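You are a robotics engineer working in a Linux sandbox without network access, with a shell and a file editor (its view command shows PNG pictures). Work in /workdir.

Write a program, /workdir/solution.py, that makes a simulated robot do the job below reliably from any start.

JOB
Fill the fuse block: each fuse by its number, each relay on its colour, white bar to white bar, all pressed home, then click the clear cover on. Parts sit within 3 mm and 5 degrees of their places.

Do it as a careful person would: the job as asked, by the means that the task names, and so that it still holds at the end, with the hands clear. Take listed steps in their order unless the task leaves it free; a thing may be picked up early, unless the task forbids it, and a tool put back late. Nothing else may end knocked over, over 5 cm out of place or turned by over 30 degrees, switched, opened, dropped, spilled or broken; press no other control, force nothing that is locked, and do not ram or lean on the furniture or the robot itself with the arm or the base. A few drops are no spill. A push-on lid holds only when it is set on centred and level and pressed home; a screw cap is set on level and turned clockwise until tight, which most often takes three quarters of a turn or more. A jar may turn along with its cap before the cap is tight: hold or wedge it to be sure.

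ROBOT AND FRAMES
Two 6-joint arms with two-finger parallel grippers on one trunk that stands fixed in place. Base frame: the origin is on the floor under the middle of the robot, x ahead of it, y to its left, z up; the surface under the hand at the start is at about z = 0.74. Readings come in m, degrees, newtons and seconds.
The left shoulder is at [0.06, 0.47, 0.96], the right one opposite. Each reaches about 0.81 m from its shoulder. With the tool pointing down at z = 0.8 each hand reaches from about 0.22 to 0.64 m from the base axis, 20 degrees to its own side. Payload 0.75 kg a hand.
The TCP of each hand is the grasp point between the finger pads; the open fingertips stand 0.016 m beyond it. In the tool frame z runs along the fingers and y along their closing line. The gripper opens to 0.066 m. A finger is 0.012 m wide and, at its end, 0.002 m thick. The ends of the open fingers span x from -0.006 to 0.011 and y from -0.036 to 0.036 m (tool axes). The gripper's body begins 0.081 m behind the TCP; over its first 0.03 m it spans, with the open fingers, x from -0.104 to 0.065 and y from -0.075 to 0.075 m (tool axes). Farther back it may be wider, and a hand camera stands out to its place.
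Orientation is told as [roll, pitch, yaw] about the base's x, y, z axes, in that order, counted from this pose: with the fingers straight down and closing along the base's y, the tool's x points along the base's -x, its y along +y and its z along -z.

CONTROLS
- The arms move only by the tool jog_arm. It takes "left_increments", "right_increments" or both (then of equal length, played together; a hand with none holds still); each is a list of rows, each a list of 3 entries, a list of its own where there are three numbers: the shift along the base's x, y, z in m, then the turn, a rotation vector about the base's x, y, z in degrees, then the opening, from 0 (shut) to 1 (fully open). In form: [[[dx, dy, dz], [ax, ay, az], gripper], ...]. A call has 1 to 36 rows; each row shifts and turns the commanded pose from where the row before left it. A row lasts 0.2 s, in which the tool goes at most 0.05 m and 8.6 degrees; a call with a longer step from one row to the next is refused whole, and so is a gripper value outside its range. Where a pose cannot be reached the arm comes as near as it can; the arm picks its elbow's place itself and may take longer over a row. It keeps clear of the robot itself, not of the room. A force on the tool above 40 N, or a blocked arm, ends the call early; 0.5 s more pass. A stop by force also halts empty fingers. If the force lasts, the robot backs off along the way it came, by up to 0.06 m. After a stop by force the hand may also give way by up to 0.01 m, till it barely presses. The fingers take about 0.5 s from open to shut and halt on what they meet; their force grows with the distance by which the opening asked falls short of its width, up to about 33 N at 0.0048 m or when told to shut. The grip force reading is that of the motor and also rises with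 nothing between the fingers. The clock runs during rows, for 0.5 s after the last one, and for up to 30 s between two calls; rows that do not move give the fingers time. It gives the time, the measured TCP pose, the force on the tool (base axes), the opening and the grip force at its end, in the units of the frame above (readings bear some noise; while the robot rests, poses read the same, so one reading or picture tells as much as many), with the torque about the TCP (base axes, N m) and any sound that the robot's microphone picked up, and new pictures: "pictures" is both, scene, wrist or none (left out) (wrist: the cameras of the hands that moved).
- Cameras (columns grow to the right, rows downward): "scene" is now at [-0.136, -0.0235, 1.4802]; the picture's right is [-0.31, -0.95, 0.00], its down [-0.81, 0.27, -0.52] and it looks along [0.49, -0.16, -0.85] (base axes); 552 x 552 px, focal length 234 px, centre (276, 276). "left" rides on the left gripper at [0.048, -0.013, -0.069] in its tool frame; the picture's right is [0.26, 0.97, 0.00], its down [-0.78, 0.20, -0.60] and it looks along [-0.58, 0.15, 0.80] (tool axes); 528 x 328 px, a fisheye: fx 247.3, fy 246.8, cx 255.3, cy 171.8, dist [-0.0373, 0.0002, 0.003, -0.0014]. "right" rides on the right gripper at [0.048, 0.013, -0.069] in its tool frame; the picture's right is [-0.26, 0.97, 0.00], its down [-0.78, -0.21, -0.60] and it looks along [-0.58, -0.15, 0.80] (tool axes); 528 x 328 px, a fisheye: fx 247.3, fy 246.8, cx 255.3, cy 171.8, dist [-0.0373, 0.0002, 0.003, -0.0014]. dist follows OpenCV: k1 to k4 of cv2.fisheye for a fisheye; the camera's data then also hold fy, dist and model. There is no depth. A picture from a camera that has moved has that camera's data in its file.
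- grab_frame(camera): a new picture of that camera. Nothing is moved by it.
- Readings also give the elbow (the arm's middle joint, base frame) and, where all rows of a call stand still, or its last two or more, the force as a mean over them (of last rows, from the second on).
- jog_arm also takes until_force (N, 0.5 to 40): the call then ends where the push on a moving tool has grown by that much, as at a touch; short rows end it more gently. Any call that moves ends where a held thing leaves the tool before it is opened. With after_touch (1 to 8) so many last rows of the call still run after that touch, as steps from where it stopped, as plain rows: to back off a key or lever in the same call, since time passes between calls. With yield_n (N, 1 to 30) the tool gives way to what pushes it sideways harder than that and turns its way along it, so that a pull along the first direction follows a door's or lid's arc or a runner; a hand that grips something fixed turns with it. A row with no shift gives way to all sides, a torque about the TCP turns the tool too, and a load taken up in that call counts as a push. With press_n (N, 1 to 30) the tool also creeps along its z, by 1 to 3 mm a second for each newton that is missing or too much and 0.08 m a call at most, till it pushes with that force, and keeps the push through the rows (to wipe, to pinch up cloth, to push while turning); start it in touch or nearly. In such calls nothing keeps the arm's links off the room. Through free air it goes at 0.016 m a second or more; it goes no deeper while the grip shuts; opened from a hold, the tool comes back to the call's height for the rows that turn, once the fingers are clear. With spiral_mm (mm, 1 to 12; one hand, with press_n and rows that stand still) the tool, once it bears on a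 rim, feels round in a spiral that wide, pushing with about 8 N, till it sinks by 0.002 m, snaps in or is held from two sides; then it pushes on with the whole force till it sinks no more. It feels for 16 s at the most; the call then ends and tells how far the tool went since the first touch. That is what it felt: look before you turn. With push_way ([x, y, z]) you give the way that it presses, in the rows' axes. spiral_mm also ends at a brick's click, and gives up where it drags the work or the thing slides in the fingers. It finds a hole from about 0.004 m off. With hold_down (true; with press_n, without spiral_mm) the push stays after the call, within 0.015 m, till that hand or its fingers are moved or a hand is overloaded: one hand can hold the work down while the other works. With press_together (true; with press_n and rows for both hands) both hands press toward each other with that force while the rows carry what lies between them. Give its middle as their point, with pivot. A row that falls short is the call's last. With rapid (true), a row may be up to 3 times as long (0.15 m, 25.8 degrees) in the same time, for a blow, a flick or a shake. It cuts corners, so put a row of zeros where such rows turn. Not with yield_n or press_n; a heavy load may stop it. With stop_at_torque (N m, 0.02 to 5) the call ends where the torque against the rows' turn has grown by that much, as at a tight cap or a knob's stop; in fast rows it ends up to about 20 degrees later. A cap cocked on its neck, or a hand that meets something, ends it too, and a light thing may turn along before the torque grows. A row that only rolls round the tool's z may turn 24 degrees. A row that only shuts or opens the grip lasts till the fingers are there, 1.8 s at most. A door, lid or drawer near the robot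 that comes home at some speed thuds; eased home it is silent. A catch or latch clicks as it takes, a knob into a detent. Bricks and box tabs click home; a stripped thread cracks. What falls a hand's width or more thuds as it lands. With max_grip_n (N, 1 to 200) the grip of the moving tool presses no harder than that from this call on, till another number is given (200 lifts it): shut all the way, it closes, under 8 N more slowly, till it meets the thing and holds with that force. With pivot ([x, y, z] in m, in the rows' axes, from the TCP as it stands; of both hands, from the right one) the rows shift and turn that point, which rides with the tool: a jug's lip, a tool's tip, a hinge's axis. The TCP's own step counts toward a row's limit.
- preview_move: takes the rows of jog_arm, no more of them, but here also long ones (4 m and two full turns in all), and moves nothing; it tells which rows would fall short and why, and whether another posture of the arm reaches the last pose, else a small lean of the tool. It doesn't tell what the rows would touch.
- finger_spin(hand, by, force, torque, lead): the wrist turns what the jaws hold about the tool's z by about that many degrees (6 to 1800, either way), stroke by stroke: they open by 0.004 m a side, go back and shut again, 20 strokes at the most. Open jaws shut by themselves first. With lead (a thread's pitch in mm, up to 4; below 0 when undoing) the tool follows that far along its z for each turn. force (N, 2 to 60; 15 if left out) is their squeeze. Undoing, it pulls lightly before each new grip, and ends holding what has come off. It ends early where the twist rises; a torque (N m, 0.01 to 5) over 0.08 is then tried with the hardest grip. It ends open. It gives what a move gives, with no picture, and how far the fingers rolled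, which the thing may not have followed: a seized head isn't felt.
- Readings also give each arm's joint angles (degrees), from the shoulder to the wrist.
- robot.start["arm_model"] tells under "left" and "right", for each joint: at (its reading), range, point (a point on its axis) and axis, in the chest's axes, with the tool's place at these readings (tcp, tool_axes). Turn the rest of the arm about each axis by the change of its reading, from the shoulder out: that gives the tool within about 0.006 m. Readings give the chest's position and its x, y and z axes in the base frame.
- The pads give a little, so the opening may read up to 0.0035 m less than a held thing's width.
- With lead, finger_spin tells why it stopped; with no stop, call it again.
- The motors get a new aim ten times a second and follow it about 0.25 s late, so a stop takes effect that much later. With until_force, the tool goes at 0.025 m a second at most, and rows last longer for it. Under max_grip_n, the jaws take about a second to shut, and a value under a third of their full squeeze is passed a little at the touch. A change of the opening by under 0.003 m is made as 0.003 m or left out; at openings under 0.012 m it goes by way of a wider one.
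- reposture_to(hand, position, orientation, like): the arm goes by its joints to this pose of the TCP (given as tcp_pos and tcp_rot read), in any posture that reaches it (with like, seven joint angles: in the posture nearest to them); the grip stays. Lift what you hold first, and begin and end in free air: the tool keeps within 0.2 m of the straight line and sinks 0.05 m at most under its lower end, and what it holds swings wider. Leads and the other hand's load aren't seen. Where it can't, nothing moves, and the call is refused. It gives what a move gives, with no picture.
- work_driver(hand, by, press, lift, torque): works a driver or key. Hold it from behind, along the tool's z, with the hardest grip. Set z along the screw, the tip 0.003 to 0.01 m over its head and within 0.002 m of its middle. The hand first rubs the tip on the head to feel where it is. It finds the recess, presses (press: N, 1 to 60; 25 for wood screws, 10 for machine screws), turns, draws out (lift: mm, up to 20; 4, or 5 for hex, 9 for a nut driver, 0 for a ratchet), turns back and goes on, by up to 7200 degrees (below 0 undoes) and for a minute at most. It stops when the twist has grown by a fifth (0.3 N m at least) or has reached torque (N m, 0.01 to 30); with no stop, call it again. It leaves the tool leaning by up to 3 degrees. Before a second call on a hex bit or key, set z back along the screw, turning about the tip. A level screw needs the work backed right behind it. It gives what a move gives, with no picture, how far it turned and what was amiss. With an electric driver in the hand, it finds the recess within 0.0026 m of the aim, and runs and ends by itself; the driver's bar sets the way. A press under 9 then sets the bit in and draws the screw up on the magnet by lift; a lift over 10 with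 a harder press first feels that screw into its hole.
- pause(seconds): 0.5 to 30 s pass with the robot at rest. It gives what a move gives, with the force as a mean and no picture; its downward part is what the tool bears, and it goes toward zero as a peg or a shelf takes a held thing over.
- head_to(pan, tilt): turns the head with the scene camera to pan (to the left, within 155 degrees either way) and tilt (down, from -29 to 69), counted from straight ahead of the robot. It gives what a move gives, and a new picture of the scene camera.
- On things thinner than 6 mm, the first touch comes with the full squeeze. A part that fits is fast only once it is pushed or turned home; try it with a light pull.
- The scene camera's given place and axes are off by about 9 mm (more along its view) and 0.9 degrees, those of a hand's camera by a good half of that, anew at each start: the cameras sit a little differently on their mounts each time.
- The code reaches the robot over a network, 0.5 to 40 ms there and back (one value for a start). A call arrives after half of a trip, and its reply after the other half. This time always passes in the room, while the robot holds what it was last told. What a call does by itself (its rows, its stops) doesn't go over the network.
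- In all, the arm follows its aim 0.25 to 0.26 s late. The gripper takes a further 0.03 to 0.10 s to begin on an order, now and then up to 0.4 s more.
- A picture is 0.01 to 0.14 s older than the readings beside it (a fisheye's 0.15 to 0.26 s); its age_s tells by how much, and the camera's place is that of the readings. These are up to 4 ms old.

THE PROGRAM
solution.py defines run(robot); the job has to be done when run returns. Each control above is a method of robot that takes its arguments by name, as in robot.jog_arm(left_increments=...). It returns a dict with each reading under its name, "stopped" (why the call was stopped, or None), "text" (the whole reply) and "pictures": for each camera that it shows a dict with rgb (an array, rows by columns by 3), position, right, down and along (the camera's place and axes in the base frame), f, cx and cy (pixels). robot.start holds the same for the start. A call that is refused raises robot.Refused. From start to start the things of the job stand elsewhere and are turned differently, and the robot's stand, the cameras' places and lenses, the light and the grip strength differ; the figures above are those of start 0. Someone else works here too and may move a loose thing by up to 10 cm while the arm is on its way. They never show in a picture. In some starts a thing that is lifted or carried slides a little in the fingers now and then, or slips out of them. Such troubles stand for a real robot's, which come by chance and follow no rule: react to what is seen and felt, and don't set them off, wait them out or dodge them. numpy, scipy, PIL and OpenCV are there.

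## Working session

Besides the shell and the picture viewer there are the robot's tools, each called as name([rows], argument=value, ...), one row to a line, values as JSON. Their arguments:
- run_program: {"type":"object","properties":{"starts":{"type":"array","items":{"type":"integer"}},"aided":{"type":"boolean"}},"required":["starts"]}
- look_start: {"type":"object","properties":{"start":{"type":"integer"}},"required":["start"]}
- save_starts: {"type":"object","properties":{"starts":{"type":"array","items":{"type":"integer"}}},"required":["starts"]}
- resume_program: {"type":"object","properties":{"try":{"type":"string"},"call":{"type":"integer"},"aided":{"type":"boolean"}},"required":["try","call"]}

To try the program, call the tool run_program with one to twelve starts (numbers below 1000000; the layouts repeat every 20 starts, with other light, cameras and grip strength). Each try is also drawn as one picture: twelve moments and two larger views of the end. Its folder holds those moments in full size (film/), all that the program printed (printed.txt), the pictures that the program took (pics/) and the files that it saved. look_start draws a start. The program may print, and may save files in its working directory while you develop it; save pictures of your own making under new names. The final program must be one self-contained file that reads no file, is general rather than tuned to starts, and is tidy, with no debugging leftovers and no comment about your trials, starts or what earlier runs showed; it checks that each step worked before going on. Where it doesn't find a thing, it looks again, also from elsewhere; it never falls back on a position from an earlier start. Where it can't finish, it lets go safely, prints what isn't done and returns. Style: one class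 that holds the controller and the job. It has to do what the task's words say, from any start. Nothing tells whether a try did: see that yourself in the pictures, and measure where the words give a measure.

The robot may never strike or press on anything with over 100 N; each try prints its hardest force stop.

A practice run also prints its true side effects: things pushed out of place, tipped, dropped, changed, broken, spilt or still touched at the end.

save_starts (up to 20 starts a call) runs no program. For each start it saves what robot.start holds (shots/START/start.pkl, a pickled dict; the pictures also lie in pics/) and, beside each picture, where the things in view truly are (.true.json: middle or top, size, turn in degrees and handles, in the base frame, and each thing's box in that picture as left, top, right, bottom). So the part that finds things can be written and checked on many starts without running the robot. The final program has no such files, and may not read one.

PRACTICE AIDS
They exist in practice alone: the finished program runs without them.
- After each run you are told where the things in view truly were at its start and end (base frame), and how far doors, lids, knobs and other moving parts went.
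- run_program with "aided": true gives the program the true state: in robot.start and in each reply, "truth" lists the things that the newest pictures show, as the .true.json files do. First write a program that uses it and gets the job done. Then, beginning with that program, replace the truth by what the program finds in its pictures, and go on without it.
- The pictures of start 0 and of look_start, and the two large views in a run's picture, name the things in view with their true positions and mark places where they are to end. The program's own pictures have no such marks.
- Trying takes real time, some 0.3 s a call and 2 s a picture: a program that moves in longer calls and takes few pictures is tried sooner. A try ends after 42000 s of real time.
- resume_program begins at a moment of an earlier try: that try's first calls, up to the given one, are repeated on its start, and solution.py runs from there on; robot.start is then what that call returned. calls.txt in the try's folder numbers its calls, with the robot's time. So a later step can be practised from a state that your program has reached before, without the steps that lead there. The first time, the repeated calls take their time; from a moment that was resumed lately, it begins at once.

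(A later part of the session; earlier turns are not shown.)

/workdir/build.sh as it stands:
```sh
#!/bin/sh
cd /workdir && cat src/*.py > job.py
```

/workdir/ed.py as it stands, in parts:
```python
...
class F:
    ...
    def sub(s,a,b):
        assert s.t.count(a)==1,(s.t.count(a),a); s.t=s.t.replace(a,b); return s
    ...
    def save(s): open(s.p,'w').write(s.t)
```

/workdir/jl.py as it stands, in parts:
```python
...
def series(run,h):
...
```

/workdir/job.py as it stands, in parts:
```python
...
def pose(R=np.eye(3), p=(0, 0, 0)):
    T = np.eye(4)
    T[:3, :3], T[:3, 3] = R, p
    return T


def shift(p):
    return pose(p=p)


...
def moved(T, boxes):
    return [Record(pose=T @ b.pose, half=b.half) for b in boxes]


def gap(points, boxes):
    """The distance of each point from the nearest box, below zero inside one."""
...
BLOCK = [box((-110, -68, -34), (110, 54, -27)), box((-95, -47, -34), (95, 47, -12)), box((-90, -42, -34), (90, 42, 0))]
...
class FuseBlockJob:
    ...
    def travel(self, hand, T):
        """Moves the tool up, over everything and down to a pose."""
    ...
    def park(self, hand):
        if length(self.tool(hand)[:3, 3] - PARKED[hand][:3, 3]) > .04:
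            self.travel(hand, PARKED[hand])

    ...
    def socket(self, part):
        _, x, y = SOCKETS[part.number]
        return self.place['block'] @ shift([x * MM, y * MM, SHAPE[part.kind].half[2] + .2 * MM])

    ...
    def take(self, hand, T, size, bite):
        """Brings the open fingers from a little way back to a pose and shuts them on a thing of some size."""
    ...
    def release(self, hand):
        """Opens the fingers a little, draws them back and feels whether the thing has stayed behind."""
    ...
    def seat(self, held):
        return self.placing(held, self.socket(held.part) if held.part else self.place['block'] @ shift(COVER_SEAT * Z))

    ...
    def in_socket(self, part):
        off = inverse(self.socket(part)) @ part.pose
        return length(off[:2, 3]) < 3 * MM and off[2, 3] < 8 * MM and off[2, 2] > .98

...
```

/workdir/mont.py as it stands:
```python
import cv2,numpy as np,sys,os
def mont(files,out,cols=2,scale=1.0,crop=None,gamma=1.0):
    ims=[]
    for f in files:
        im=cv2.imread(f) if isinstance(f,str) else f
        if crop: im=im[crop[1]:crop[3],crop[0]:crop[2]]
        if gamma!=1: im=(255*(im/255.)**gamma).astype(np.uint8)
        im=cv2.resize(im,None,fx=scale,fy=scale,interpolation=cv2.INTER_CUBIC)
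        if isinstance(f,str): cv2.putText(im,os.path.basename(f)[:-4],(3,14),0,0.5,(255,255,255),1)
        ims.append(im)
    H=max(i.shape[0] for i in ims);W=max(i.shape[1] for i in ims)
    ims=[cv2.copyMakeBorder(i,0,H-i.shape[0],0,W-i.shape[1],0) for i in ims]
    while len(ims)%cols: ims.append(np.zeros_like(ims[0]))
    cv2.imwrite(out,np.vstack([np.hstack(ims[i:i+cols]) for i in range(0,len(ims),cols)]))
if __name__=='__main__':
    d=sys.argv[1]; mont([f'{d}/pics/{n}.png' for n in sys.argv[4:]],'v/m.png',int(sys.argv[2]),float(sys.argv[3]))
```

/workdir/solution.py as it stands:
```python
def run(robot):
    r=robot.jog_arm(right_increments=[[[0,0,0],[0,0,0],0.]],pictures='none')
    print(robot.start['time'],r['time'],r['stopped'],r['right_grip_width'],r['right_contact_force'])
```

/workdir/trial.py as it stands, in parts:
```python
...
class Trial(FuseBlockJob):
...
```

```bash
cd /workdir && cat > probe.py <<'E'
import numpy as np
N=2000; GENTLE=False
def fuse(r): return np.array([t for t in r['truth'] if 'fifty' in t['name']][0]['centre'])
def run(robot):
    rng=np.random.default_rng(1); W=[];F=[]; r=robot.start
    p0=np.array(r['right_tcp_pos']); f0=fuse(robot.grab_frame(camera='right')); mid=p0.copy(); at=np.zeros(3); turn=np.zeros(3); fix=np.zeros(3); Z3=[0,0,0]
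    for k in range(N):
        if k%50==49: mid=p0+fuse(robot.grab_frame(camera='right'))-f0
        fix=np.clip(.25*(mid+at-np.array(r['right_tcp_pos'])),-.001,.001)
        to=rng.uniform(-1,1,3)*[.001,.0012,.001]; rot=rng.uniform(-1,1,3)*.8
        r=robot.jog_arm(right_increments=[[(to-at+fix+[0,0,.006]).tolist(),(rot-turn).tolist(),.35],[[0,0,-.006],Z3,.35]],pictures='none'); at=to; turn=rot
        if r['stopped']: print('move',k,r['stopped']); break
        c=robot.jog_arm(right_increments=[[Z3,Z3,0.]],pictures='none')
        W.append(c['right_grip_width']); F.append(np.linalg.norm(c['right_contact_force']))
        if c['stopped'] or 'heard' in c['text']: print(k,c['stopped'],[l for l in c['text'].split('\n') if 'heard' in l],W[-1],np.array(r['right_tcp_pos'])-mid,r['right_tcp_rot'])
        if c['stopped']: break
        robot.jog_arm(right_increments=[[Z3,Z3,.35]],pictures='none')
    print(len(W),np.percentile(W,[0,50,100]),np.percentile(F,[0,50,99,100]),r['right_tcp_pos'],mid)
E
cp probe.py solution.py
```

```text
(no output)
```

resume_program(try="047_start269", call=131, aided=true)

```text
start 269: the program ran to its end; ended at 1022 s after 748 calls; force stops 1, the hardest at 40 N; side effects: fb fuse is still touched; picture: runs/054_start269/film.png
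truly, at the start (base frame, m): fuse block middle [0.296, -0.159, 0.769], turned -90.0 degrees; blue cube relay middle [0.378, 0.135, 0.766], turned -25.0 degrees; grey cube relay middle [0.385, -0.016, 0.766], turned -10.0 degrees; green cube relay middle [0.36, 0.203, 0.754], turned -158.0 degrees; brown cube relay middle [0.381, 0.045, 0.766], turned -112.0 degrees; thirty amp fuse middle [0.325, 0.28, 0.744], turned 8.0 degrees; twenty amp fuse middle [0.246, 0.06, 0.771], turned -90.0 degrees; fifty amp fuse middle [0.246, 0.029, 0.771], turned -90.0 degrees; sixty amp fuse middle [0.247, 0.153, 0.771], turned -90.0 degrees; twenty amp fuse middle [0.246, -0.002, 0.771], turned -90.0 degrees; forty amp fuse middle [0.246, 0.091, 0.771], turned -90.0 degrees; clear fuse cover middle [0.29, -0.396, 0.784], turned -90.0 degrees; blue work board middle [0.292, -0.159, 0.753], turned -90.0 degrees; sponge middle [0.465, 0.09, 0.756]; lithium cell middle [0.452, -0.15, 0.749], turned -78.0 degrees; multimeter knob middle [0.491, -0.25, 0.776], turned to 0.0 degrees (shut 0.0, open 120.0)
truly, at the end (base frame, m): fuse block middle [0.295, -0.163, 0.769], turned -90.0 degrees; blue cube relay middle [0.375, 0.131, 0.766], turned -43.0 degrees; grey cube relay middle [0.383, -0.019, 0.766], turned -10.0 degrees; green cube relay middle [0.36, 0.203, 0.754], turned -158.0 degrees; twenty amp fuse middle [0.283, -0.118, 0.791], turned 90.0 degrees; fifty amp fuse middle [0.243, 0.025, 0.771], turned -91.0 degrees; sixty amp fuse middle [0.244, 0.149, 0.771], turned -90.0 degrees; twenty amp fuse middle [0.244, -0.006, 0.771], turned -90.0 degrees; forty amp fuse middle [0.244, 0.087, 0.771], turned -90.0 degrees; clear fuse cover middle [0.29, -0.4, 0.784], turned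 -90.0 degrees; blue work board middle [0.291, -0.163, 0.753], turned -90.0 degrees; sponge middle [0.465, 0.09, 0.756]; spliced wire with shrink sleeve middle [0.472, -0.025, 0.743], turned -76.0 degrees; lithium cell middle [0.452, -0.15, 0.749], turned -78.0 degrees; lithium cell middle [0.505, -0.118, 0.749], turned 8.0 degrees; memory stick middle [0.465, 0.518, 0.775], turned -90.0 degrees
truly, parts that move: multimeter knob turns from 0 (shut) to 120 (open) degrees: 0 at the start, 0 to 0 on the way, 0 at the end
247 stopped in row 1 (right hand): the force on the tool passed its limit at 40 N (the readings are from after the stop); the commanded pose is now the measured one [] 0.007 [-0.0022  0.0005 -0.001 ] [-0.6, -0.2, 0.3]
248 [0.0066 0.008  0.008 ] [ 0.33166248  7.36772476 14.78641635 15.14892735] [0.2434, 0.0259, 0.7922] [0.2456 0.0254 0.7932]
```

```bash
cd /workdir && cat > probe.py <<'E'
import numpy as np, re
N=1500; GENTLE=False
def fuse(r): return np.array([t for t in r['truth'] if 'fifty' in t['name']][0]['centre'])
def run(robot):
    rng=np.random.default_rng(2); W=[];F=[]; r=robot.start
    p0=np.array(r['right_tcp_pos']); f0=fuse(robot.grab_frame(camera='right')); mid=p0.copy(); at=np.zeros(3); turn=np.zeros(3); fix=np.zeros(3); Z3=[0,0,0]
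    for k in range(N):
        if k%50==49: mid=p0+fuse(robot.grab_frame(camera='right'))-f0
        fix=np.clip(.25*(mid+at-np.array(r['right_tcp_pos'])),-.001,.001)
        to=rng.uniform(-1,1,3)*[.001,.0015,.001]; rot=rng.uniform(-1,1,3)*.8
        back=np.clip(-.1*(np.array(r['right_tcp_rot'])-[.2,0,.5]-turn),-.2,.2)
        r=robot.jog_arm(right_increments=[[(to-at+fix+[0,0,.006]).tolist(),(rot-turn+back).tolist(),.35],[[0,0,-.006],Z3,.35]],pictures='none'); at=to; turn=rot
        if r['stopped']: print('move',k,r['stopped'][:90]); break
        stop=None
        for kw in ([{'max_grip_n':5},{'max_grip_n':200}] if GENTLE else [{}]):
            c=robot.jog_arm(right_increments=[[Z3,Z3,0.]],pictures='none',**kw)
            if k==0: print(c['time']-r['time'],c['right_grip_width'],c['right_gripper_force'])
            if c['stopped'] or 'heard' in c['text']:
                stop=c['stopped']; print(k,kw,stop and re.findall(r'\d+ N',stop),[l for l in c['text'].split('\n') if 'heard' in l],c['right_grip_width'],np.round((np.array(r['right_tcp_pos'])-mid)*1000,1),r['right_tcp_rot'])
                break
        W.append(c['right_grip_width']); F.append(np.linalg.norm(c['right_contact_force']))
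        if stop and 'heard' in c['text']: break
        robot.jog_arm(right_increments=[[Z3,Z3,.35]],pictures='none')
    print(len(W),np.percentile(W,[0,50,100]),np.percentile(F,[0,50,99,100]),r['right_tcp_pos'],mid)
E
cp probe.py solution.py
```

```text
(no output)
```

resume_program(try="047_start269", call=131, aided=true)

```text
start 269: the program ran to its end; ended at 4921 s after 4531 calls; force stops 4, the hardest at 40 N; side effects: none; picture: runs/055_start269/film.png
truly, at the start (base frame, m): fuse block middle [0.296, -0.159, 0.769], turned -90.0 degrees; blue cube relay middle [0.378, 0.135, 0.766], turned -25.0 degrees; grey cube relay middle [0.385, -0.016, 0.766], turned -10.0 degrees; green cube relay middle [0.36, 0.203, 0.754], turned -158.0 degrees; brown cube relay middle [0.381, 0.045, 0.766], turned -112.0 degrees; thirty amp fuse middle [0.325, 0.28, 0.744], turned 8.0 degrees; twenty amp fuse middle [0.246, 0.06, 0.771], turned -90.0 degrees; fifty amp fuse middle [0.246, 0.029, 0.771], turned -90.0 degrees; sixty amp fuse middle [0.247, 0.153, 0.771], turned -90.0 degrees; twenty amp fuse middle [0.246, -0.002, 0.771], turned -90.0 degrees; forty amp fuse middle [0.246, 0.091, 0.771], turned -90.0 degrees; clear fuse cover middle [0.29, -0.396, 0.784], turned -90.0 degrees; blue work board middle [0.292, -0.159, 0.753], turned -90.0 degrees; sponge middle [0.465, 0.09, 0.756]; lithium cell middle [0.452, -0.15, 0.749], turned -78.0 degrees; multimeter knob middle [0.491, -0.25, 0.776], turned to 0.0 degrees (shut 0.0, open 120.0)
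truly, at the end (base frame, m): fuse block middle [0.292, -0.175, 0.769], turned -89.0 degrees; blue cube relay middle [0.368, 0.121, 0.766], turned -30.0 degrees; grey cube relay middle [0.378, -0.03, 0.766], turned -9.0 degrees; green cube relay middle [0.36, 0.203, 0.754], turned -158.0 degrees; brown cube relay middle [0.373, 0.03, 0.766], turned -111.0 degrees; twenty amp fuse middle [0.279, -0.13, 0.791], turned 91.0 degrees; fifty amp fuse middle [0.237, 0.011, 0.771], turned -90.0 degrees; sixty amp fuse middle [0.237, 0.134, 0.771], turned -89.0 degrees; twenty amp fuse middle [0.239, -0.021, 0.771], turned -89.0 degrees; forty amp fuse middle [0.238, 0.072, 0.771], turned -90.0 degrees; clear fuse cover middle [0.29, -0.411, 0.784], turned -89.0 degrees; blue work board middle [0.288, -0.177, 0.753], turned -89.0 degrees; spliced wire with shrink sleeve middle [0.472, -0.025, 0.743], turned -76.0 degrees; sponge middle [0.465, 0.09, 0.756]; lithium cell middle [0.452, -0.15, 0.749], turned -78.0 degrees; lithium cell middle [0.505, -0.118, 0.749], turned 8.0 degrees
truly, parts that move: multimeter knob turns from 0 (shut) to 120 (open) degrees: 0 at the start, 0 to 0 on the way, 0 at the end
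1.0 0.007 32.9
326 {} ['40 N'] [] 0.007 [-0.2 -1.6  0. ] [-0.2, -0.3, 0.3]
709 {} ['40 N'] [] 0.008 [-0.5  1.7  0. ] [0.7, 0.4, 1.3]
1067 {} ['40 N'] [] 0.0143 [-4.5 -1.5 -3.6] [0.1, 1.0, 0.5]
1396 {} ['40 N'] [] 0.007 [-2.2  1.6 -0.8] [0.5, 0.2, 0.8]
1500 [0.0066 0.008  0.0143] [ 0.17320508  7.24844811 14.51996521 15.7422997 ] [0.2379, 0.0111, 0.7901] [0.2396 0.0114 0.7932]
```

```bash
cd /workdir && md5sum solution.py probe.py job.py final_v11.py
sed -i 's/GENTLE=False/GENTLE=True/' probe.py && cp probe.py solution.py && head -3 solution.py
```

```text
ef20983674f55ca7927719e06dcc74bc  solution.py
ef20983674f55ca7927719e06dcc74bc  probe.py
d5f2993226e0a3a9642fe0f44cc8d180  job.py
d5f2993226e0a3a9642fe0f44cc8d180  final_v11.py
import numpy as np, re
N=1500; GENTLE=True
def fuse(r): return np.array([t for t in r['truth'] if 'fifty' in t['name']][0]['centre'])
```

resume_program(try="047_start269", call=131, aided=true)

```text
start 269: the program ran to its end; ended at 7185 s after 6031 calls; force stops 0; side effects: none; picture: runs/056_start269/film.png
truly, at the start (base frame, m): fuse block middle [0.296, -0.159, 0.769], turned -90.0 degrees; blue cube relay middle [0.378, 0.135, 0.766], turned -25.0 degrees; grey cube relay middle [0.385, -0.016, 0.766], turned -10.0 degrees; green cube relay middle [0.36, 0.203, 0.754], turned -158.0 degrees; brown cube relay middle [0.381, 0.045, 0.766], turned -112.0 degrees; thirty amp fuse middle [0.325, 0.28, 0.744], turned 8.0 degrees; twenty amp fuse middle [0.246, 0.06, 0.771], turned -90.0 degrees; fifty amp fuse middle [0.246, 0.029, 0.771], turned -90.0 degrees; sixty amp fuse middle [0.247, 0.153, 0.771], turned -90.0 degrees; twenty amp fuse middle [0.246, -0.002, 0.771], turned -90.0 degrees;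 forty amp fuse middle [0.246, 0.091, 0.771], turned -90.0 degrees; clear fuse cover middle [0.29, -0.396, 0.784], turned -90.0 degrees; blue work board middle [0.292, -0.159, 0.753], turned -90.0 degrees; sponge middle [0.465, 0.09, 0.756]; lithium cell middle [0.452, -0.15, 0.749], turned -78.0 degrees; multimeter knob middle [0.491, -0.25, 0.776], turned to 0.0 degrees (shut 0.0, open 120.0)
truly, at the end (base frame, m): fuse block middle [0.294, -0.166, 0.769], turned -90.0 degrees; blue cube relay middle [0.374, 0.129, 0.766], turned -31.0 degrees; grey cube relay middle [0.382, -0.022, 0.766], turned -10.0 degrees; green cube relay middle [0.36, 0.203, 0.754], turned -158.0 degrees; brown cube relay middle [0.378, 0.038, 0.766], turned -113.0 degrees; fifty amp fuse middle [0.242, 0.022, 0.771], turned -91.0 degrees; sixty amp fuse middle [0.243, 0.146, 0.771], turned -90.0 degrees; twenty amp fuse middle [0.243, -0.01, 0.771], turned -90.0 degrees; forty amp fuse middle [0.243, 0.084, 0.771], turned -90.0 degrees; clear fuse cover middle [0.29, -0.403, 0.784], turned -90.0 degrees; blue work board middle [0.29, -0.166, 0.753], turned -90.0 degrees; sponge middle [0.465, 0.09, 0.756]; spliced wire with shrink sleeve middle [0.472, -0.025, 0.743], turned -76.0 degrees; lithium cell middle [0.452, -0.15, 0.749], turned -78.0 degrees; lithium cell middle [0.505, -0.118, 0.749], turned 8.0 degrees; memory stick middle [0.465, 0.518, 0.775], turned -90.0 degrees
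truly, parts that move: multimeter knob turns from 0 (shut) to 120 (open) degrees: 0 at the start, 0 to 0 on the way, 0 at the end
1.700000000000017 0.0088 5.6
2.5 0.0088 5.9
1500 [0.0066 0.0084 0.0088] [ 0.2236068   6.17899668 15.12350488 17.16653722] [0.2425, 0.0212, 0.7873] [0.2446 0.0214 0.7932]
```

```bash
cd /workdir && cat > probe.py <<'E'
Z3=[0,0,0]
def run(robot):
    t=[robot.start['time']]
    def go(g,n=1,**kw):
        r=robot.jog_arm(right_increments=[[Z3,Z3,g]]*n,pictures='none',**kw)
        s='%s%s:%.1fs w%.1f f%.1f'%(g,list(kw.values()),r['time']-t[0],r['right_grip_width']*1000,r['right_gripper_force']); t[0]=r['time']; return s
    for seq in ([(0,1,5),(0,1,200),(0,5,None),(0,5,None)],[(0,1,5),(0,1,40),(0,1,None),(0,1,200),(0,3,None)],[(0,1,40),(0,1,None),(0,1,200)],[(0,1,5),(.01,1,200),(0,1,None)],
                [(0,1,7),(0,1,100),(0,1,None)],[(0,1,15),(0,1,100),(0,1,None)],[(0,1,100),(0,1,None)],[(.02,1,5),(0,1,200),(0,1,None)],[(0,1,200),(0,1,None)]):
        print(' | '.join([go(g,n,**({'max_grip_n':m} if m else {})) for g,n,m in seq]+[go(.35)]))
E
cp probe.py solution.py
```

```text
(no output)
```

resume_program(try="047_start269", call=131)

```text
start 269: the program ran to its end; ended at 276 s after 37 calls; force stops 0; side effects: none; picture: runs/057_start269/film.png
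truly, at the start (base frame, m): fuse block middle [0.296, -0.159, 0.769], turned -90.0 degrees; blue cube relay middle [0.378, 0.135, 0.766], turned -25.0 degrees; grey cube relay middle [0.385, -0.016, 0.766], turned -10.0 degrees; green cube relay middle [0.36, 0.203, 0.754], turned -158.0 degrees; brown cube relay middle [0.381, 0.045, 0.766], turned -112.0 degrees; thirty amp fuse middle [0.325, 0.28, 0.744], turned 8.0 degrees; twenty amp fuse middle [0.246, 0.06, 0.771], turned -90.0 degrees; fifty amp fuse middle [0.246, 0.029, 0.771], turned -90.0 degrees; sixty amp fuse middle [0.247, 0.153, 0.771], turned -90.0 degrees; twenty amp fuse middle [0.246, -0.002, 0.771], turned -90.0 degrees; forty amp fuse middle [0.246, 0.091, 0.771], turned -90.0 degrees; clear fuse cover middle [0.29, -0.396, 0.784], turned -90.0 degrees; blue work board middle [0.292, -0.159, 0.753], turned -90.0 degrees; sponge middle [0.465, 0.09, 0.756]; lithium cell middle [0.452, -0.15, 0.749], turned -78.0 degrees; multimeter knob middle [0.491, -0.25, 0.776], turned to 0.0 degrees (shut 0.0, open 120.0)
truly, at the end (base frame, m): fuse block middle [0.296, -0.16, 0.769], turned -90.0 degrees; blue cube relay middle [0.378, 0.135, 0.766], turned -32.0 degrees; grey cube relay middle [0.385, -0.016, 0.766], turned -10.0 degrees; green cube relay middle [0.36, 0.203, 0.754], turned -158.0 degrees; brown cube relay middle [0.381, 0.044, 0.766], turned -113.0 degrees; thirty amp fuse middle [0.285, -0.084, 0.791], turned 90.0 degrees; twenty amp fuse middle [0.284, -0.114, 0.791], turned 90.0 degrees; fifty amp fuse middle [0.246, 0.028, 0.771], turned -90.0 degrees; sixty amp fuse middle [0.247, 0.153, 0.771], turned -90.0 degrees; twenty amp fuse middle [0.246, -0.002, 0.771], turned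 -90.0 degrees; forty amp fuse middle [0.246, 0.091, 0.771], turned -90.0 degrees; clear fuse cover middle [0.29, -0.396, 0.784], turned -90.0 degrees; blue work board middle [0.292, -0.159, 0.753], turned -90.0 degrees; sponge middle [0.465, 0.09, 0.756]; spliced wire with shrink sleeve middle [0.472, -0.025, 0.743], turned -76.0 degrees; lithium cell middle [0.452, -0.15, 0.749], turned -78.0 degrees
truly, parts that move: multimeter knob turns from 0 (shut) to 120 (open) degrees: 0 at the start, 0 to 0 on the way, 0 at the end
0[5]:1.9s w7.0 f6.8 | 0[200]:1.2s w7.0 f32.9 | 0[]:1.5s w7.0 f33.1 | 0[]:1.5s w7.0 f33.1 | 0.35[]:1.0s w22.7 f0.0
0[5]:1.7s w7.3 f12.7 | 0[40]:0.7s w7.3 f12.1 | 0[]:0.7s w7.3 f12.5 | 0[200]:0.7s w7.3 f12.1 | 0[]:1.1s w7.3 f12.4 | 0.35[]:1.4s w23.4 f0.0
0[40]:0.9s w6.6 f33.3 | 0[]:0.7s w6.6 f33.1 | 0[200]:0.7s w6.6 f33.4 | 0.35[]:0.9s w22.7 f0.1
0[5]:1.7s w7.3 f13.3 | 0.01[200]:5.5s w7.3 f13.0 | 0[]:5.5s w7.3 f14.0 | 0.35[]:0.9s w23.4 f0.0
0[7]:1.7s w7.0 f23.8 | 0[100]:0.8s w7.0 f23.6 | 0[]:0.7s w7.0 f23.4 | 0.35[]:0.9s w23.1 f0.1
0[15]:1.7s w7.0 f25.8 | 0[100]:0.7s w7.0 f25.1 | 0[]:0.7s w7.0 f25.2 | 0.35[]:0.9s w22.7 f0.1
0[100]:0.9s w6.6 f33.4 | 0[]:0.7s w6.6 f33.7 | 0.35[]:1.0s w22.7 f0.0
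0.02[5]:1.7s w7.3 f12.7 | 0[200]:5.5s w7.3 f13.4 | 0[]:0.7s w7.3 f12.9 | 0.35[]:0.7s w23.1 f0.1
0[200]:0.9s w6.6 f33.4 | 0[]:0.7s w6.6 f32.5 | 0.35[]:0.9s w22.7 f0.0
```

```bash
cd /workdir && cp final_v11.py solution.py
cd runs/047_start267; cat printed.txt; awk '$4!="jog_arm"{printf "%s:%s:%s  ",$1,$2,substr($4,1,3)}' calls.txt; echo; ls pics | grep png | sed 's/.png//; s/_right/r/; s/_left/l/' | sort -n | tr '\n' ' '
```

```text
Setback: the red fuse did not click home.
Setback: the fingers did not shut on the right thing.
Setback: the grey relay did not find its socket.
Setback: the grey relay did not find its socket.
Setback: there is no socket under the hand.
The pictures leave a doubt about the blue fuse; it is checked by touch.
The block is filled and covered.
1:1.7:rep  2:3.3:rep  3:4.4:hea  245:376.8:rep  246:377.5:rep  259:389.9:rep  260:390.6:rep  668:990.5:rep  669:991.3:rep  689:1032.8:rep  690:1033.5:rep  711:1054.3:rep  712:1055.0:rep  714:1060.8:hea  
000_scene 000l 000r 003_scene 005r 008r 010r 013r 015r 018r 020r 024l 027l 029l 032l 035l 038l 040l 043l 046l 060l 062l 080l 082l 085l 087l 099l 100l 103l 107r 109r 111r 125r 127r 146l 160l 162l 177l 180l 182l 185l 197l 198l 201l 204r 205r 207r 209r 224r 226r 241r 258r 260r 262r 282r 298l 300l 303l 305l 318l 320l 321l 337l 339l 341l 344l 355l 356l 358l 361r 363r 366r 378r 380r 400r 416r 418r 420r 436l 450l 452l 467l 469l 471l 473l 487l 489l 491l 494r 496r 498r 510r 513r 530l 545l 547l 561l 563l 566l 568l 581l 582l 584l 587r 589r 591r 604r 606r 628r 629r 631r 633r 636l 653l 656l 670l 672l 674l 676l 689l 690l 692l 696r 698r 700r 712r 714r 715r 723r 725r 726r 745r 747r 767_scene 769r 771r 773r 775r 777r 779r 781r 784l 786l 788l 790l 793l 795l 797l 799l 802r 804r 806r 808r 810r 812r 814r 816r 820l 822l 824l 826l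 828l 830l 832l 834l 837r 852r 855r 857r 859r 861r 863r 865r 876r 877r 880r 900l 902l 904l 906l 917l 919l 933l 936l 938l 940l 951l 952l 954l 957r 959r 961r 975r 976r 978r 997l 999l 1001l 1003l 1004l 1018l 1019l 1021l 1024r 1026r 1028r 1044r 1046r 1067l 1069l 1071l 1073l 1086l 1088l 1102l 1104l 1106l 1108l 1121l 1122l 1124l 1127r 1129r 1131r 1132r 1146r 1148r 1170l 1185l 1187l 1201l 1203l 1206l 1208l 1221l 1222l 1224l 1227r 1229r 1231r 1243r 1245r 1260r 1262r 1264r 1267r 1269r 1288r 1290r 1292r 1294r 1296r 1307r 1330r 1332r 1334r 1337r 
```

```bash
cd /workdir && python3 mont.py runs/047_start267 4 0.62 696_right 698_right 700_right 712_right 714_right 715_right 723_right 725_right 726_right 745_right 747_right 769_right 773_right 857_right 859_right 876_right
```

```text
(no output)
```

View /workdir/v/m.png

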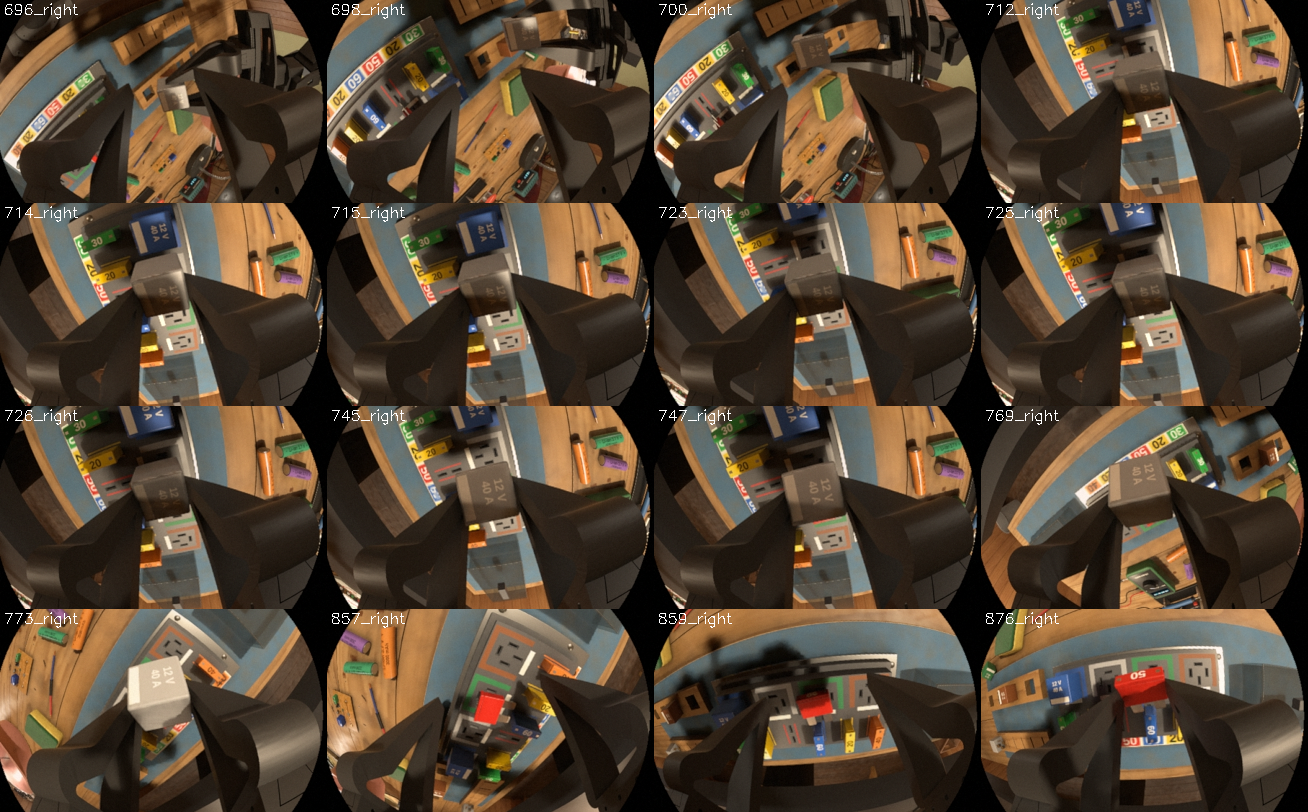

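```bash
cd /workdir && python3 mont.py runs/047_start267 3 0.8 241_right 258_right 260_right 262_right 282_right 378_right; awk '$1>=218 && $1<=260{printf "%s:%s:%s  ",$1,$2,substr($4,1,3)}' runs/047_start267/calls.txt
```

```text
218:343.5:jog  219:344.2:jog  220:345.2:jog  221:345.9:jog  222:346.6:jog  223:347.4:jog  224:349.1:jog  225:349.9:jog  226:356.2:jog  227:357.0:jog  228:358.4:jog  229:359.1:jog  230:359.9:jog  231:360.6:jog  232:361.9:jog  233:363.1:jog  234:364.2:jog  235:365.4:jog  236:366.5:jog  237:367.6:jog  238:368.6:jog  239:369.7:jog  240:370.8:jog  241:372.0:jog  242:372.7:jog  243:375.1:jog  244:376.0:jog  245:376.8:rep  246:377.5:rep  247:378.7:jog  248:379.4:jog  249:380.3:jog  250:381.6:jog  251:382.4:jog  252:383.1:jog  253:383.8:jog  254:384.6:jog  255:385.3:jog  256:386.2:jog  257:387.4:jog  258:389.1:jog  259:389.9:rep  260:390.6:rep  
```

View /workdir/v/m.png

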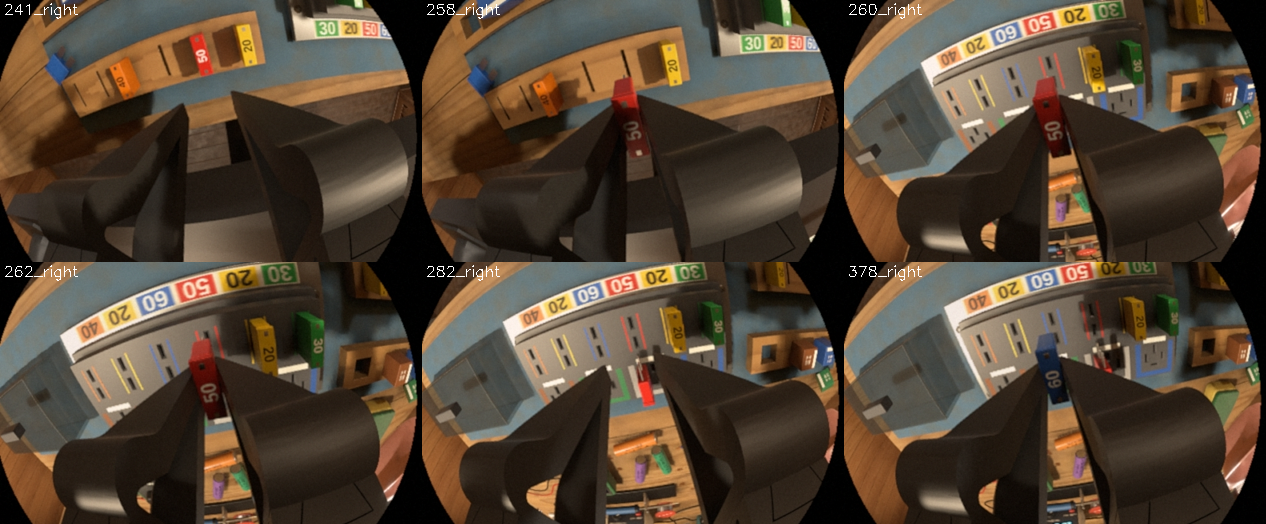

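```bash
cd /workdir && cat ed.py && grep -n "^BLOCK\b\|^BLOCK =\|^BLOCK_HEIGHT" -A1 src/2_things.py && grep -n "^def gap" -A12 src/1_geometry.py
```

```text
"""dev helper: small edits of src files"""
class F:
    def __init__(s,name):
        import glob; s.p=name if str(name).endswith('.py') else glob.glob(f'/workdir/src/{name}_*.py')[0]; s.t=open(s.p).read()
    def sub(s,a,b):
        assert s.t.count(a)==1,(s.t.count(a),a); s.t=s.t.replace(a,b); return s
    def between(s,a,b,new):
        i=s.t.index(a); j=s.t.index(b,i) if b else len(s.t); s.t=s.t[:i]+new+s.t[j:]; return s
    def save(s): open(s.p,'w').write(s.t)
5:BLOCK_HEIGHT, COVER_HEIGHT = .034, .048
6-TABLE = box((-900, -125, -60), (360, 600, -12))
--
21:BLOCK = [box((-110, -68, -34), (110, 54, -27)), box((-95, -47, -34), (95, 47, -12)), box((-90, -42, -34), (90, 42, 0))]
22-SOCKETS = [('fuse', -75 + 30 * i, -19) for i in range(6)] + [('relay', 45 * i - 67.5, 22.7) for i in range(4)]
96:def gap(points, boxes):
97-    """The distance of each point from the nearest box, below zero inside one."""
98-    nearest = np.ones(points.shape[:-1])
99-    for b in boxes:
100-        out = np.abs(carry(inverse(b.pose), points)) - b.half
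101-        nearest = np.minimum(nearest, length(np.maximum(out, 0)) + np.minimum(out.max(-1), 0))
102-    return nearest
103-
104-
105-def behind(points, eye, half):
106-    """Whether a box about the origin stands between each point and the eye."""
107-    a, b = (-half - points) / (eye - points + 1e-12), (half - points) / (eye - points + 1e-12)
108-    return np.maximum(np.minimum(a, b).max(-1), 0) < np.minimum(np.maximum(a, b).min(-1), 1)
```

```bash
cd /workdir && python3 - <<'E'
from ed import F
F(6).sub('''        at, part.pose = raised @ self.socket(part), None
''','''        at, part.pose, self.surveyed = raised @ self.socket(part), None, False
        part.failed.append((None, None))
''').sub('''        self.take(hand, at @ grasp.tool, grasp.size, grasp.bite)
        part.pose = at
''','''        self.take(hand, at @ grasp.tool, grasp.size, grasp.bite)
        part.pose, self.surveyed = at, True
        part.failed.pop()
''').sub('''    def step(self):
''','''    def rank(self, part):
        """A part that has failed often waits; one that lies on the block is in the others' way and comes first."""
        stray = part.pose is not None and not self.in_socket(part) \\
            and gap(part.pose[:3, 3], moved(self.place['block'], BLOCK[2:])) < .02
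        return len(part.failed) // 2 - 3 * stray

    def step(self):
''').sub("key=lambda part: len(part.failed) // 2)","key=self.rank)").save()
E
./build.sh; awk 'length>120' job.py; diff job.py final_v11.py | wc -l
cat > exp_stray.py <<'E'
"""dev: lets a fuse go over a relay socket instead of its own, to exercise the recovery"""
import sys; sys.path.insert(0,'/workdir')
import trial, job as J, numpy as np
from job import *
done=[]
def insert(s):
    held=s.held['right']
    if held.part.number==1 and not done:
        done.append(1); s.park('left')
        T=shift(s.place['block'][:3,:3]@[0,.04,0]+Z*.02)@s.seat(held)
        s.travel('right',T); part=held.part; part.inserted=True
        s.release('right'); part.pose=s.socket(part); part.failed.append((None,None))
        raise RuntimeError('TEST: let go beside the socket')
    return old(s)
old=trial.Trial.insert; trial.Trial.insert=insert
def run(robot): trial.go(robot)
E
cp exp_stray.py solution.py
```

```text
21
```

run_program(starts=[267,260,272], aided=true)

```text
start 267: the program ran to its end; ended at 1655 s after 1066 calls; force stops 0; side effects: none; picture: runs/058_start267/film.png
truly, at the start (base frame, m): fuse block middle [0.346, -0.125, 0.769], turned -91.0 degrees; blue cube relay middle [0.392, 0.133, 0.772], turned -91.0 degrees; grey cube relay middle [0.484, -0.024, 0.754], turned 8.0 degrees; green cube relay middle [0.463, 0.187, 0.759], turned 11.0 degrees; brown cube relay middle [0.391, 0.083, 0.772], turned 179.0 degrees; thirty amp fuse middle [0.298, 0.157, 0.771], turned -91.0 degrees; twenty amp fuse middle [0.297, 0.095, 0.771], turned -91.0 degrees; fifty amp fuse middle [0.297, 0.064, 0.771], turned -91.0 degrees; sixty amp fuse middle [0.337, 0.202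, 0.756], turned -71.0 degrees; twenty amp fuse middle [0.296, 0.033, 0.771], turned -91.0 degrees; forty amp fuse middle [0.298, 0.126, 0.771], turned -91.0 degrees; clear fuse cover middle [0.339, -0.361, 0.784], turned -91.0 degrees; blue work board middle [0.342, -0.124, 0.753], turned -91.0 degrees; sponge middle [0.515, 0.09, 0.756]; scrap basin middle [0.645, 0.26, 0.791], turned -90.0 degrees; old heat sink middle [0.609, 0.275, 0.752], turned -105.0 degrees
truly, at the end (base frame, m): fuse block middle [0.346, -0.125, 0.769], turned -91.0 degrees; blue cube relay middle [0.377, -0.058, 0.794], turned -91.0 degrees; grey cube relay middle [0.376, -0.103, 0.794], turned -90.0 degrees; green cube relay middle [0.375, -0.148, 0.794], turned -91.0 degrees; brown cube relay middle [0.375, -0.193, 0.794], turned -91.0 degrees; thirty amp fuse middle [0.334, -0.05, 0.791], turned -91.0 degrees; twenty amp fuse middle [0.333, -0.17, 0.791], turned -91.0 degrees; fifty amp fuse middle [0.334, -0.11, 0.791], turned -91.0 degrees; sixty amp fuse middle [0.333, -0.14, 0.791], turned 89.0 degrees; twenty amp fuse middle [0.334, -0.08, 0.791], turned -91.0 degrees; forty amp fuse middle [0.332, -0.2, 0.791], turned -91.0 degrees; clear fuse cover middle [0.354, -0.125, 0.804], turned -91.0 degrees; red test probe middle [0.5, -0.36, 0.745], turned -90.0 degrees; black test probe middle [0.524, -0.36, 0.745], turned -90.0 degrees; multimeter knob middle [0.541, -0.25, 0.776], turned to 0.0 degrees (shut 0.0, open 120.0); usb hub middle [0.515, 0.49, 0.749], turned -90.0 degrees
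truly, parts that move: multimeter knob turns from 0 (shut) to 120 (open) degrees: 0 at the start, 0 to 0 on the way, 0 at the end
Setback: TEST: let go beside the socket.
Setback: the fingers did not shut on the right thing.
The block is filled and covered.
end t=1655 calls 1066 cpu 78

start 260: the program ran to its end; ended at 1197 s after 758 calls; force stops 0; side effects: none; picture: runs/058_start260/film.png
truly, at the start (base frame, m): fuse block middle [0.336, -0.255, 0.769], turned -89.0 degrees; blue cube relay middle [0.374, 0.004, 0.772], turned -89.0 degrees; grey cube relay middle [0.451, -0.1, 0.754], turned -27.0 degrees; green cube relay middle [0.412, 0.136, 0.754], turned -30.0 degrees; brown cube relay middle [0.375, -0.046, 0.772], turned -179.0 degrees; thirty amp fuse middle [0.258, 0.123, 0.744], turned -95.0 degrees; twenty amp fuse middle [0.28, -0.037, 0.771], turned -89.0 degrees; fifty amp fuse middle [0.281, -0.068, 0.771], turned -89.0 degrees; sixty amp fuse middle [0.25, 0.193, 0.744], turned 113.0 degrees; twenty amp fuse middle [0.282, -0.099, 0.771], turned -89.0 degrees; forty amp fuse middle [0.28, -0.006, 0.771], turned -89.0 degrees; clear fuse cover middle [0.342, -0.503, 0.784], turned -99.0 degrees; sponge middle [0.515, -0.01, 0.756]; blue work board middle [0.332, -0.255, 0.753], turned -89.0 degrees; spliced wire with shrink sleeve middle [0.522, -0.125, 0.743], turned -76.0 degrees; lithium cell middle [0.502, -0.25, 0.749], turned -78.0 degrees
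truly, at the end (base frame, m): fuse block middle [0.335, -0.256, 0.769], turned -89.0 degrees; blue cube relay middle [0.364, -0.188, 0.794], turned -89.0 degrees; grey cube relay middle [0.364, -0.233, 0.794], turned -89.0 degrees; green cube relay middle [0.365, -0.278, 0.794], turned -90.0 degrees; brown cube relay middle [0.366, -0.323, 0.794], turned -89.0 degrees; thirty amp fuse middle [0.322, -0.181, 0.791], turned 91.0 degrees; twenty amp fuse middle [0.323, -0.301, 0.791], turned -89.0 degrees; fifty amp fuse middle [0.323, -0.241, 0.791], turned -89.0 degrees; sixty amp fuse middle [0.323, -0.271, 0.791], turned 91.0 degrees; twenty amp fuse middle [0.322, -0.211, 0.791], turned -89.0 degrees; forty amp fuse middle [0.323, -0.331, 0.791], turned -89.0 degrees; clear fuse cover middle [0.343, -0.255, 0.804], turned -89.0 degrees; blue work board middle [0.332, -0.255, 0.753], turned -89.0 degrees; red test probe middle [0.5, -0.46, 0.745], turned -90.0 degrees; multimeter knob middle [0.541, -0.35, 0.776], turned to 0.0 degrees (shut 0.0, open 120.0); memory stick middle [0.515, 0.418, 0.775], turned -90.0 degrees
truly, parts that move: multimeter knob turns from 0 (shut) to 120 (open) degrees: 0 at the start, 0 to 0 on the way, 0 at the end
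Setback: TEST: let go beside the socket.
Setback: the fingers did not shut on the right thing.
The block is filled and covered.
end t=1197 calls 758 cpu 38

start 272: the program ran to its end; ended at 1707 s after 1014 calls; force stops 0; side effects: none; picture: runs/058_start272/film.png
truly, at the start (base frame, m): fuse block middle [0.408, -0.259, 0.769], turned 97.0 degrees; blue cube relay middle [0.428, 0.038, 0.772], turned -89.0 degrees; grey cube relay middle [0.538, -0.134, 0.754], turned -121.0 degrees; green cube relay middle [0.476, 0.119, 0.766], turned 56.0 degrees; brown cube relay middle [0.474, -0.013, 0.766], turned -28.0 degrees; thirty amp fuse middle [0.334, 0.059, 0.771], turned -89.0 degrees; twenty amp fuse middle [0.335, -0.003, 0.771], turned -89.0 degrees; fifty amp fuse middle [0.335, -0.034, 0.771], turned -89.0 degrees; sixty amp fuse middle [0.351, 0.133, 0.751], turned 88.0 degrees; twenty amp fuse middle [0.336, -0.065, 0.771], turned -89.0 degrees; forty amp fuse middle [0.334, 0.028, 0.771], turned -89.0 degrees; clear fuse cover middle [0.392, -0.502, 0.784], turned 92.0 degrees; multimeter knob middle [0.591, -0.35, 0.776], turned to 0.0 degrees (shut 0.0, open 120.0); red test probe middle [0.55, -0.46, 0.745], turned -90.0 degrees; multimeter middle [0.605, -0.355, 0.754], turned -90.0 degrees; black test probe middle [0.574, -0.46, 0.745], turned -90.0 degrees
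truly, at the end (base frame, m): fuse block middle [0.407, -0.259, 0.769], turned 97.0 degrees; blue cube relay middle [0.386, -0.33, 0.794], turned 97.0 degrees; grey cube relay middle [0.38, -0.285, 0.794], turned 98.0 degrees; green cube relay middle [0.375, -0.241, 0.794], turned 97.0 degrees; brown cube relay middle [0.369, -0.196, 0.794], turned 98.0 degrees; thirty amp fuse middle [0.429, -0.332, 0.791], turned -83.0 degrees; twenty amp fuse middle [0.425, -0.302, 0.791], turned 97.0 degrees; fifty amp fuse middle [0.421, -0.272, 0.791], turned -83.0 degrees; sixty amp fuse middle [0.417, -0.243, 0.791], turned 97.0 degrees; twenty amp fuse middle [0.413, -0.213, 0.791], turned -83.0 degrees; forty amp fuse middle [0.409, -0.183, 0.791], turned 97.0 degrees; clear fuse cover middle [0.399, -0.26, 0.804], turned -83.0 degrees; blue work board middle [0.386, -0.221, 0.753], turned -89.0 degrees; red test probe middle [0.55, -0.46, 0.745], turned -90.0 degrees; memory stick middle [0.565, 0.418, 0.775], turned -90.0 degrees; multimeter knob middle [0.591, -0.35, 0.776], turned to 0.0 degrees (shut 0.0, open 120.0)
truly, parts that move: multimeter knob turns from 0 (shut) to 120 (open) degrees: 0 at the start, 0 to 0 on the way, 0 at the end
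Setback: TEST: let go beside the socket.
Setback: the fingers did not shut on the right thing.
Setback: the fingers did not shut on the right thing.
Setback: the fingers did not shut on the right thing.
The block is filled and covered.
end t=1706 calls 1014 cpu 101
```

```bash
cd /workdir && cp job.py solution.py && for r in 267 260 272; do echo == $r; n=$(grep -n "TEST" runs/058_start$r/log.txt | head -1 | cut -d: -f1); tail -n +$n runs/058_start$r/log.txt | grep -E "^(survey|inspect|pick|drag|lay|insert|hand_over|press_again|!!|  plan)" | head -16 | cut -c1-130; done
```

```text
== 267
!! 195 RuntimeError('TEST: let go beside the socket')
press_again 197 t=322 yellow fuse
!! 208 RuntimeError('the fingers did not shut on the right thing')
survey 210 t=334
inspect 243 t=408 yellow fuse
  plan yellow fuse [378. -92. 790.] lead 0.27 err [-0.9 -1.3  0. ] tilt 90/88 l LAY c10.2 lean25 sz29+15 roll0 bite8
pick 256 t=452 yellow fuse
lay 275 t=478 left
  plan red fuse [296.  62. 777.] lead 0.27 err [-0.9 -2.1 -0.8] tilt 0/0 r direct c2.2 lean0 sz8+15 roll0 bite11
pick 289 t=494 red fuse
insert 305 t=516
inspect 323 t=537 blue fuse
  plan blue fuse [335. 206. 757.] lead 0.26 err [-0.1 -2.3  0.6] tilt 90/88 l LAY c11.2 lean5 sz34+15 roll0 bite8
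pick 330 t=556 blue fuse
lay 343 t=577 left
inspect 358 t=598 blue fuse
== 260
!! 111 RuntimeError('TEST: let go beside the socket')
press_again 113 t=197 yellow fuse
!! 124 RuntimeError('the fingers did not shut on the right thing')
survey 126 t=210
inspect 159 t=283 yellow fuse
  plan yellow fuse [ 364. -235.  790.] lead 0.34 err [ 1.  -3.5  0.2] tilt 90/88 r LAY c10.9 lean20 sz29+15 roll0 bite8
pick 166 t=310 yellow fuse
lay 180 t=333 right
  plan red fuse [284. -71. 776.] lead 0.18 err [ 2.6 -2.5 -1.2] tilt 0/0 r direct c1.2 lean0 sz8+15 roll0 bite11
pick 195 t=350 red fuse
insert 209 t=365
inspect 225 t=385 blue fuse
  plan blue fuse [260. 185. 744.] lead 0.51 err [ 7.3 -1.8  0. ] tilt 90/88 l LAY c8.3 lean5 sz29+15 roll0 bite8
pick 233 t=408 blue fuse
lay 246 t=424 left
inspect 260 t=439 blue fuse
== 272
!! 142 RuntimeError('TEST: let go beside the socket')
press_again 144 t=244 yellow fuse
!! 157 RuntimeError('the fingers did not shut on the right thing')
survey 159 t=258
  plan red fuse [336. -34. 776.] lead 0.25 err [ 0.8  0.4 -1. ] tilt 0/0 r direct c1.2 lean0 sz8+15 roll0 bite11
pick 192 t=331 red fuse
insert 206 t=358
inspect 224 t=386 blue fuse
  plan blue fuse [346. 132. 751.] lead 0.14 err [ 1.   0.3 -0.6] tilt 81/80 l LAY c10.5 lean10 sz34+15 roll0 bite13
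pick 238 t=423 blue fuse
lay 253 t=449 left
inspect 267 t=467 blue fuse
  plan blue fuse [378. 195. 744.] lead 0.47 err [ 1.7 -0.4  0.3] tilt 90/88 l direct c2.9 lean0 sz29+15 roll0 bite7
pick 273 t=482 blue fuse
hand_over 286 t=497
insert 306 t=529
```

```bash
cd /workdir && n=$(grep -n "TEST" runs/058_start272/log.txt | head -1 | cut -d: -f1); tail -n +$n runs/058_start272/log.txt | grep -E "yellow|!!|^survey" | head -24 | cut -c1-150
```

```text
!! 142 RuntimeError('TEST: let go beside the socket')
press_again 144 t=244 yellow fuse
!! 157 RuntimeError('the fingers did not shut on the right thing')
survey 159 t=258
   found yellow fuse [ 339. -345.  759.] lead 0.44 err [0.9 0.5 0.6] tilt 97/98
   found yellow fuse [335.  -3. 776.] lead 0.24 err [ 0.4  0.3 -1. ] tilt 0/0
inspect 323 t=551 yellow fuse
   found yellow fuse [ 339. -345.  757.] lead 0.43 err [ 1.3  0.4 -1.2] tilt 97/98
  plan yellow fuse [ 339. -345.  757.] lead 0.43 err [ 1.3  0.4 -1.2] tilt 97/98 r LAY c15.4 lean32 sz29+9 roll0 bite8
pick 329 t=567 yellow fuse
inspect 359 t=611 yellow fuse
   found yellow fuse [337.  89. 770.] lead 0.44 err [ 1.9 -0.1 -0.1] tilt 90/88
  plan yellow fuse [337.  89. 770.] lead 0.44 err [ 1.9 -0.1 -0.1] tilt 90/88 l direct c5.5 lean0 sz29+9 roll0 bite7
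pick 367 t=635 yellow fuse
!! 610 RuntimeError('the fingers did not shut on the right thing')
!! 803 RuntimeError('the fingers did not shut on the right thing')
inspect 907 t=1505 yellow fuse
   found yellow fuse [335.  -2. 776.] lead 0.28 err [ 0.6  0.9 -0.9] tilt 0/0
  plan yellow fuse [335.  -2. 776.] lead 0.28 err [ 0.6  0.9 -0.9] tilt 0/0 r direct c1.2 lean0 sz8+15 roll0 bite11
pick 914 t=1520 yellow fuse
```

```bash
cd /workdir && cp -r src src_v12 && cp job.py final_v12.py && cp job.py solution.py && md5sum solution.py; ls runs | grep -E "start(27[3-8]|28[0-9])$"
```

```text
d2394d300ce73768c1c7c8a3c2232e1c  solution.py
```

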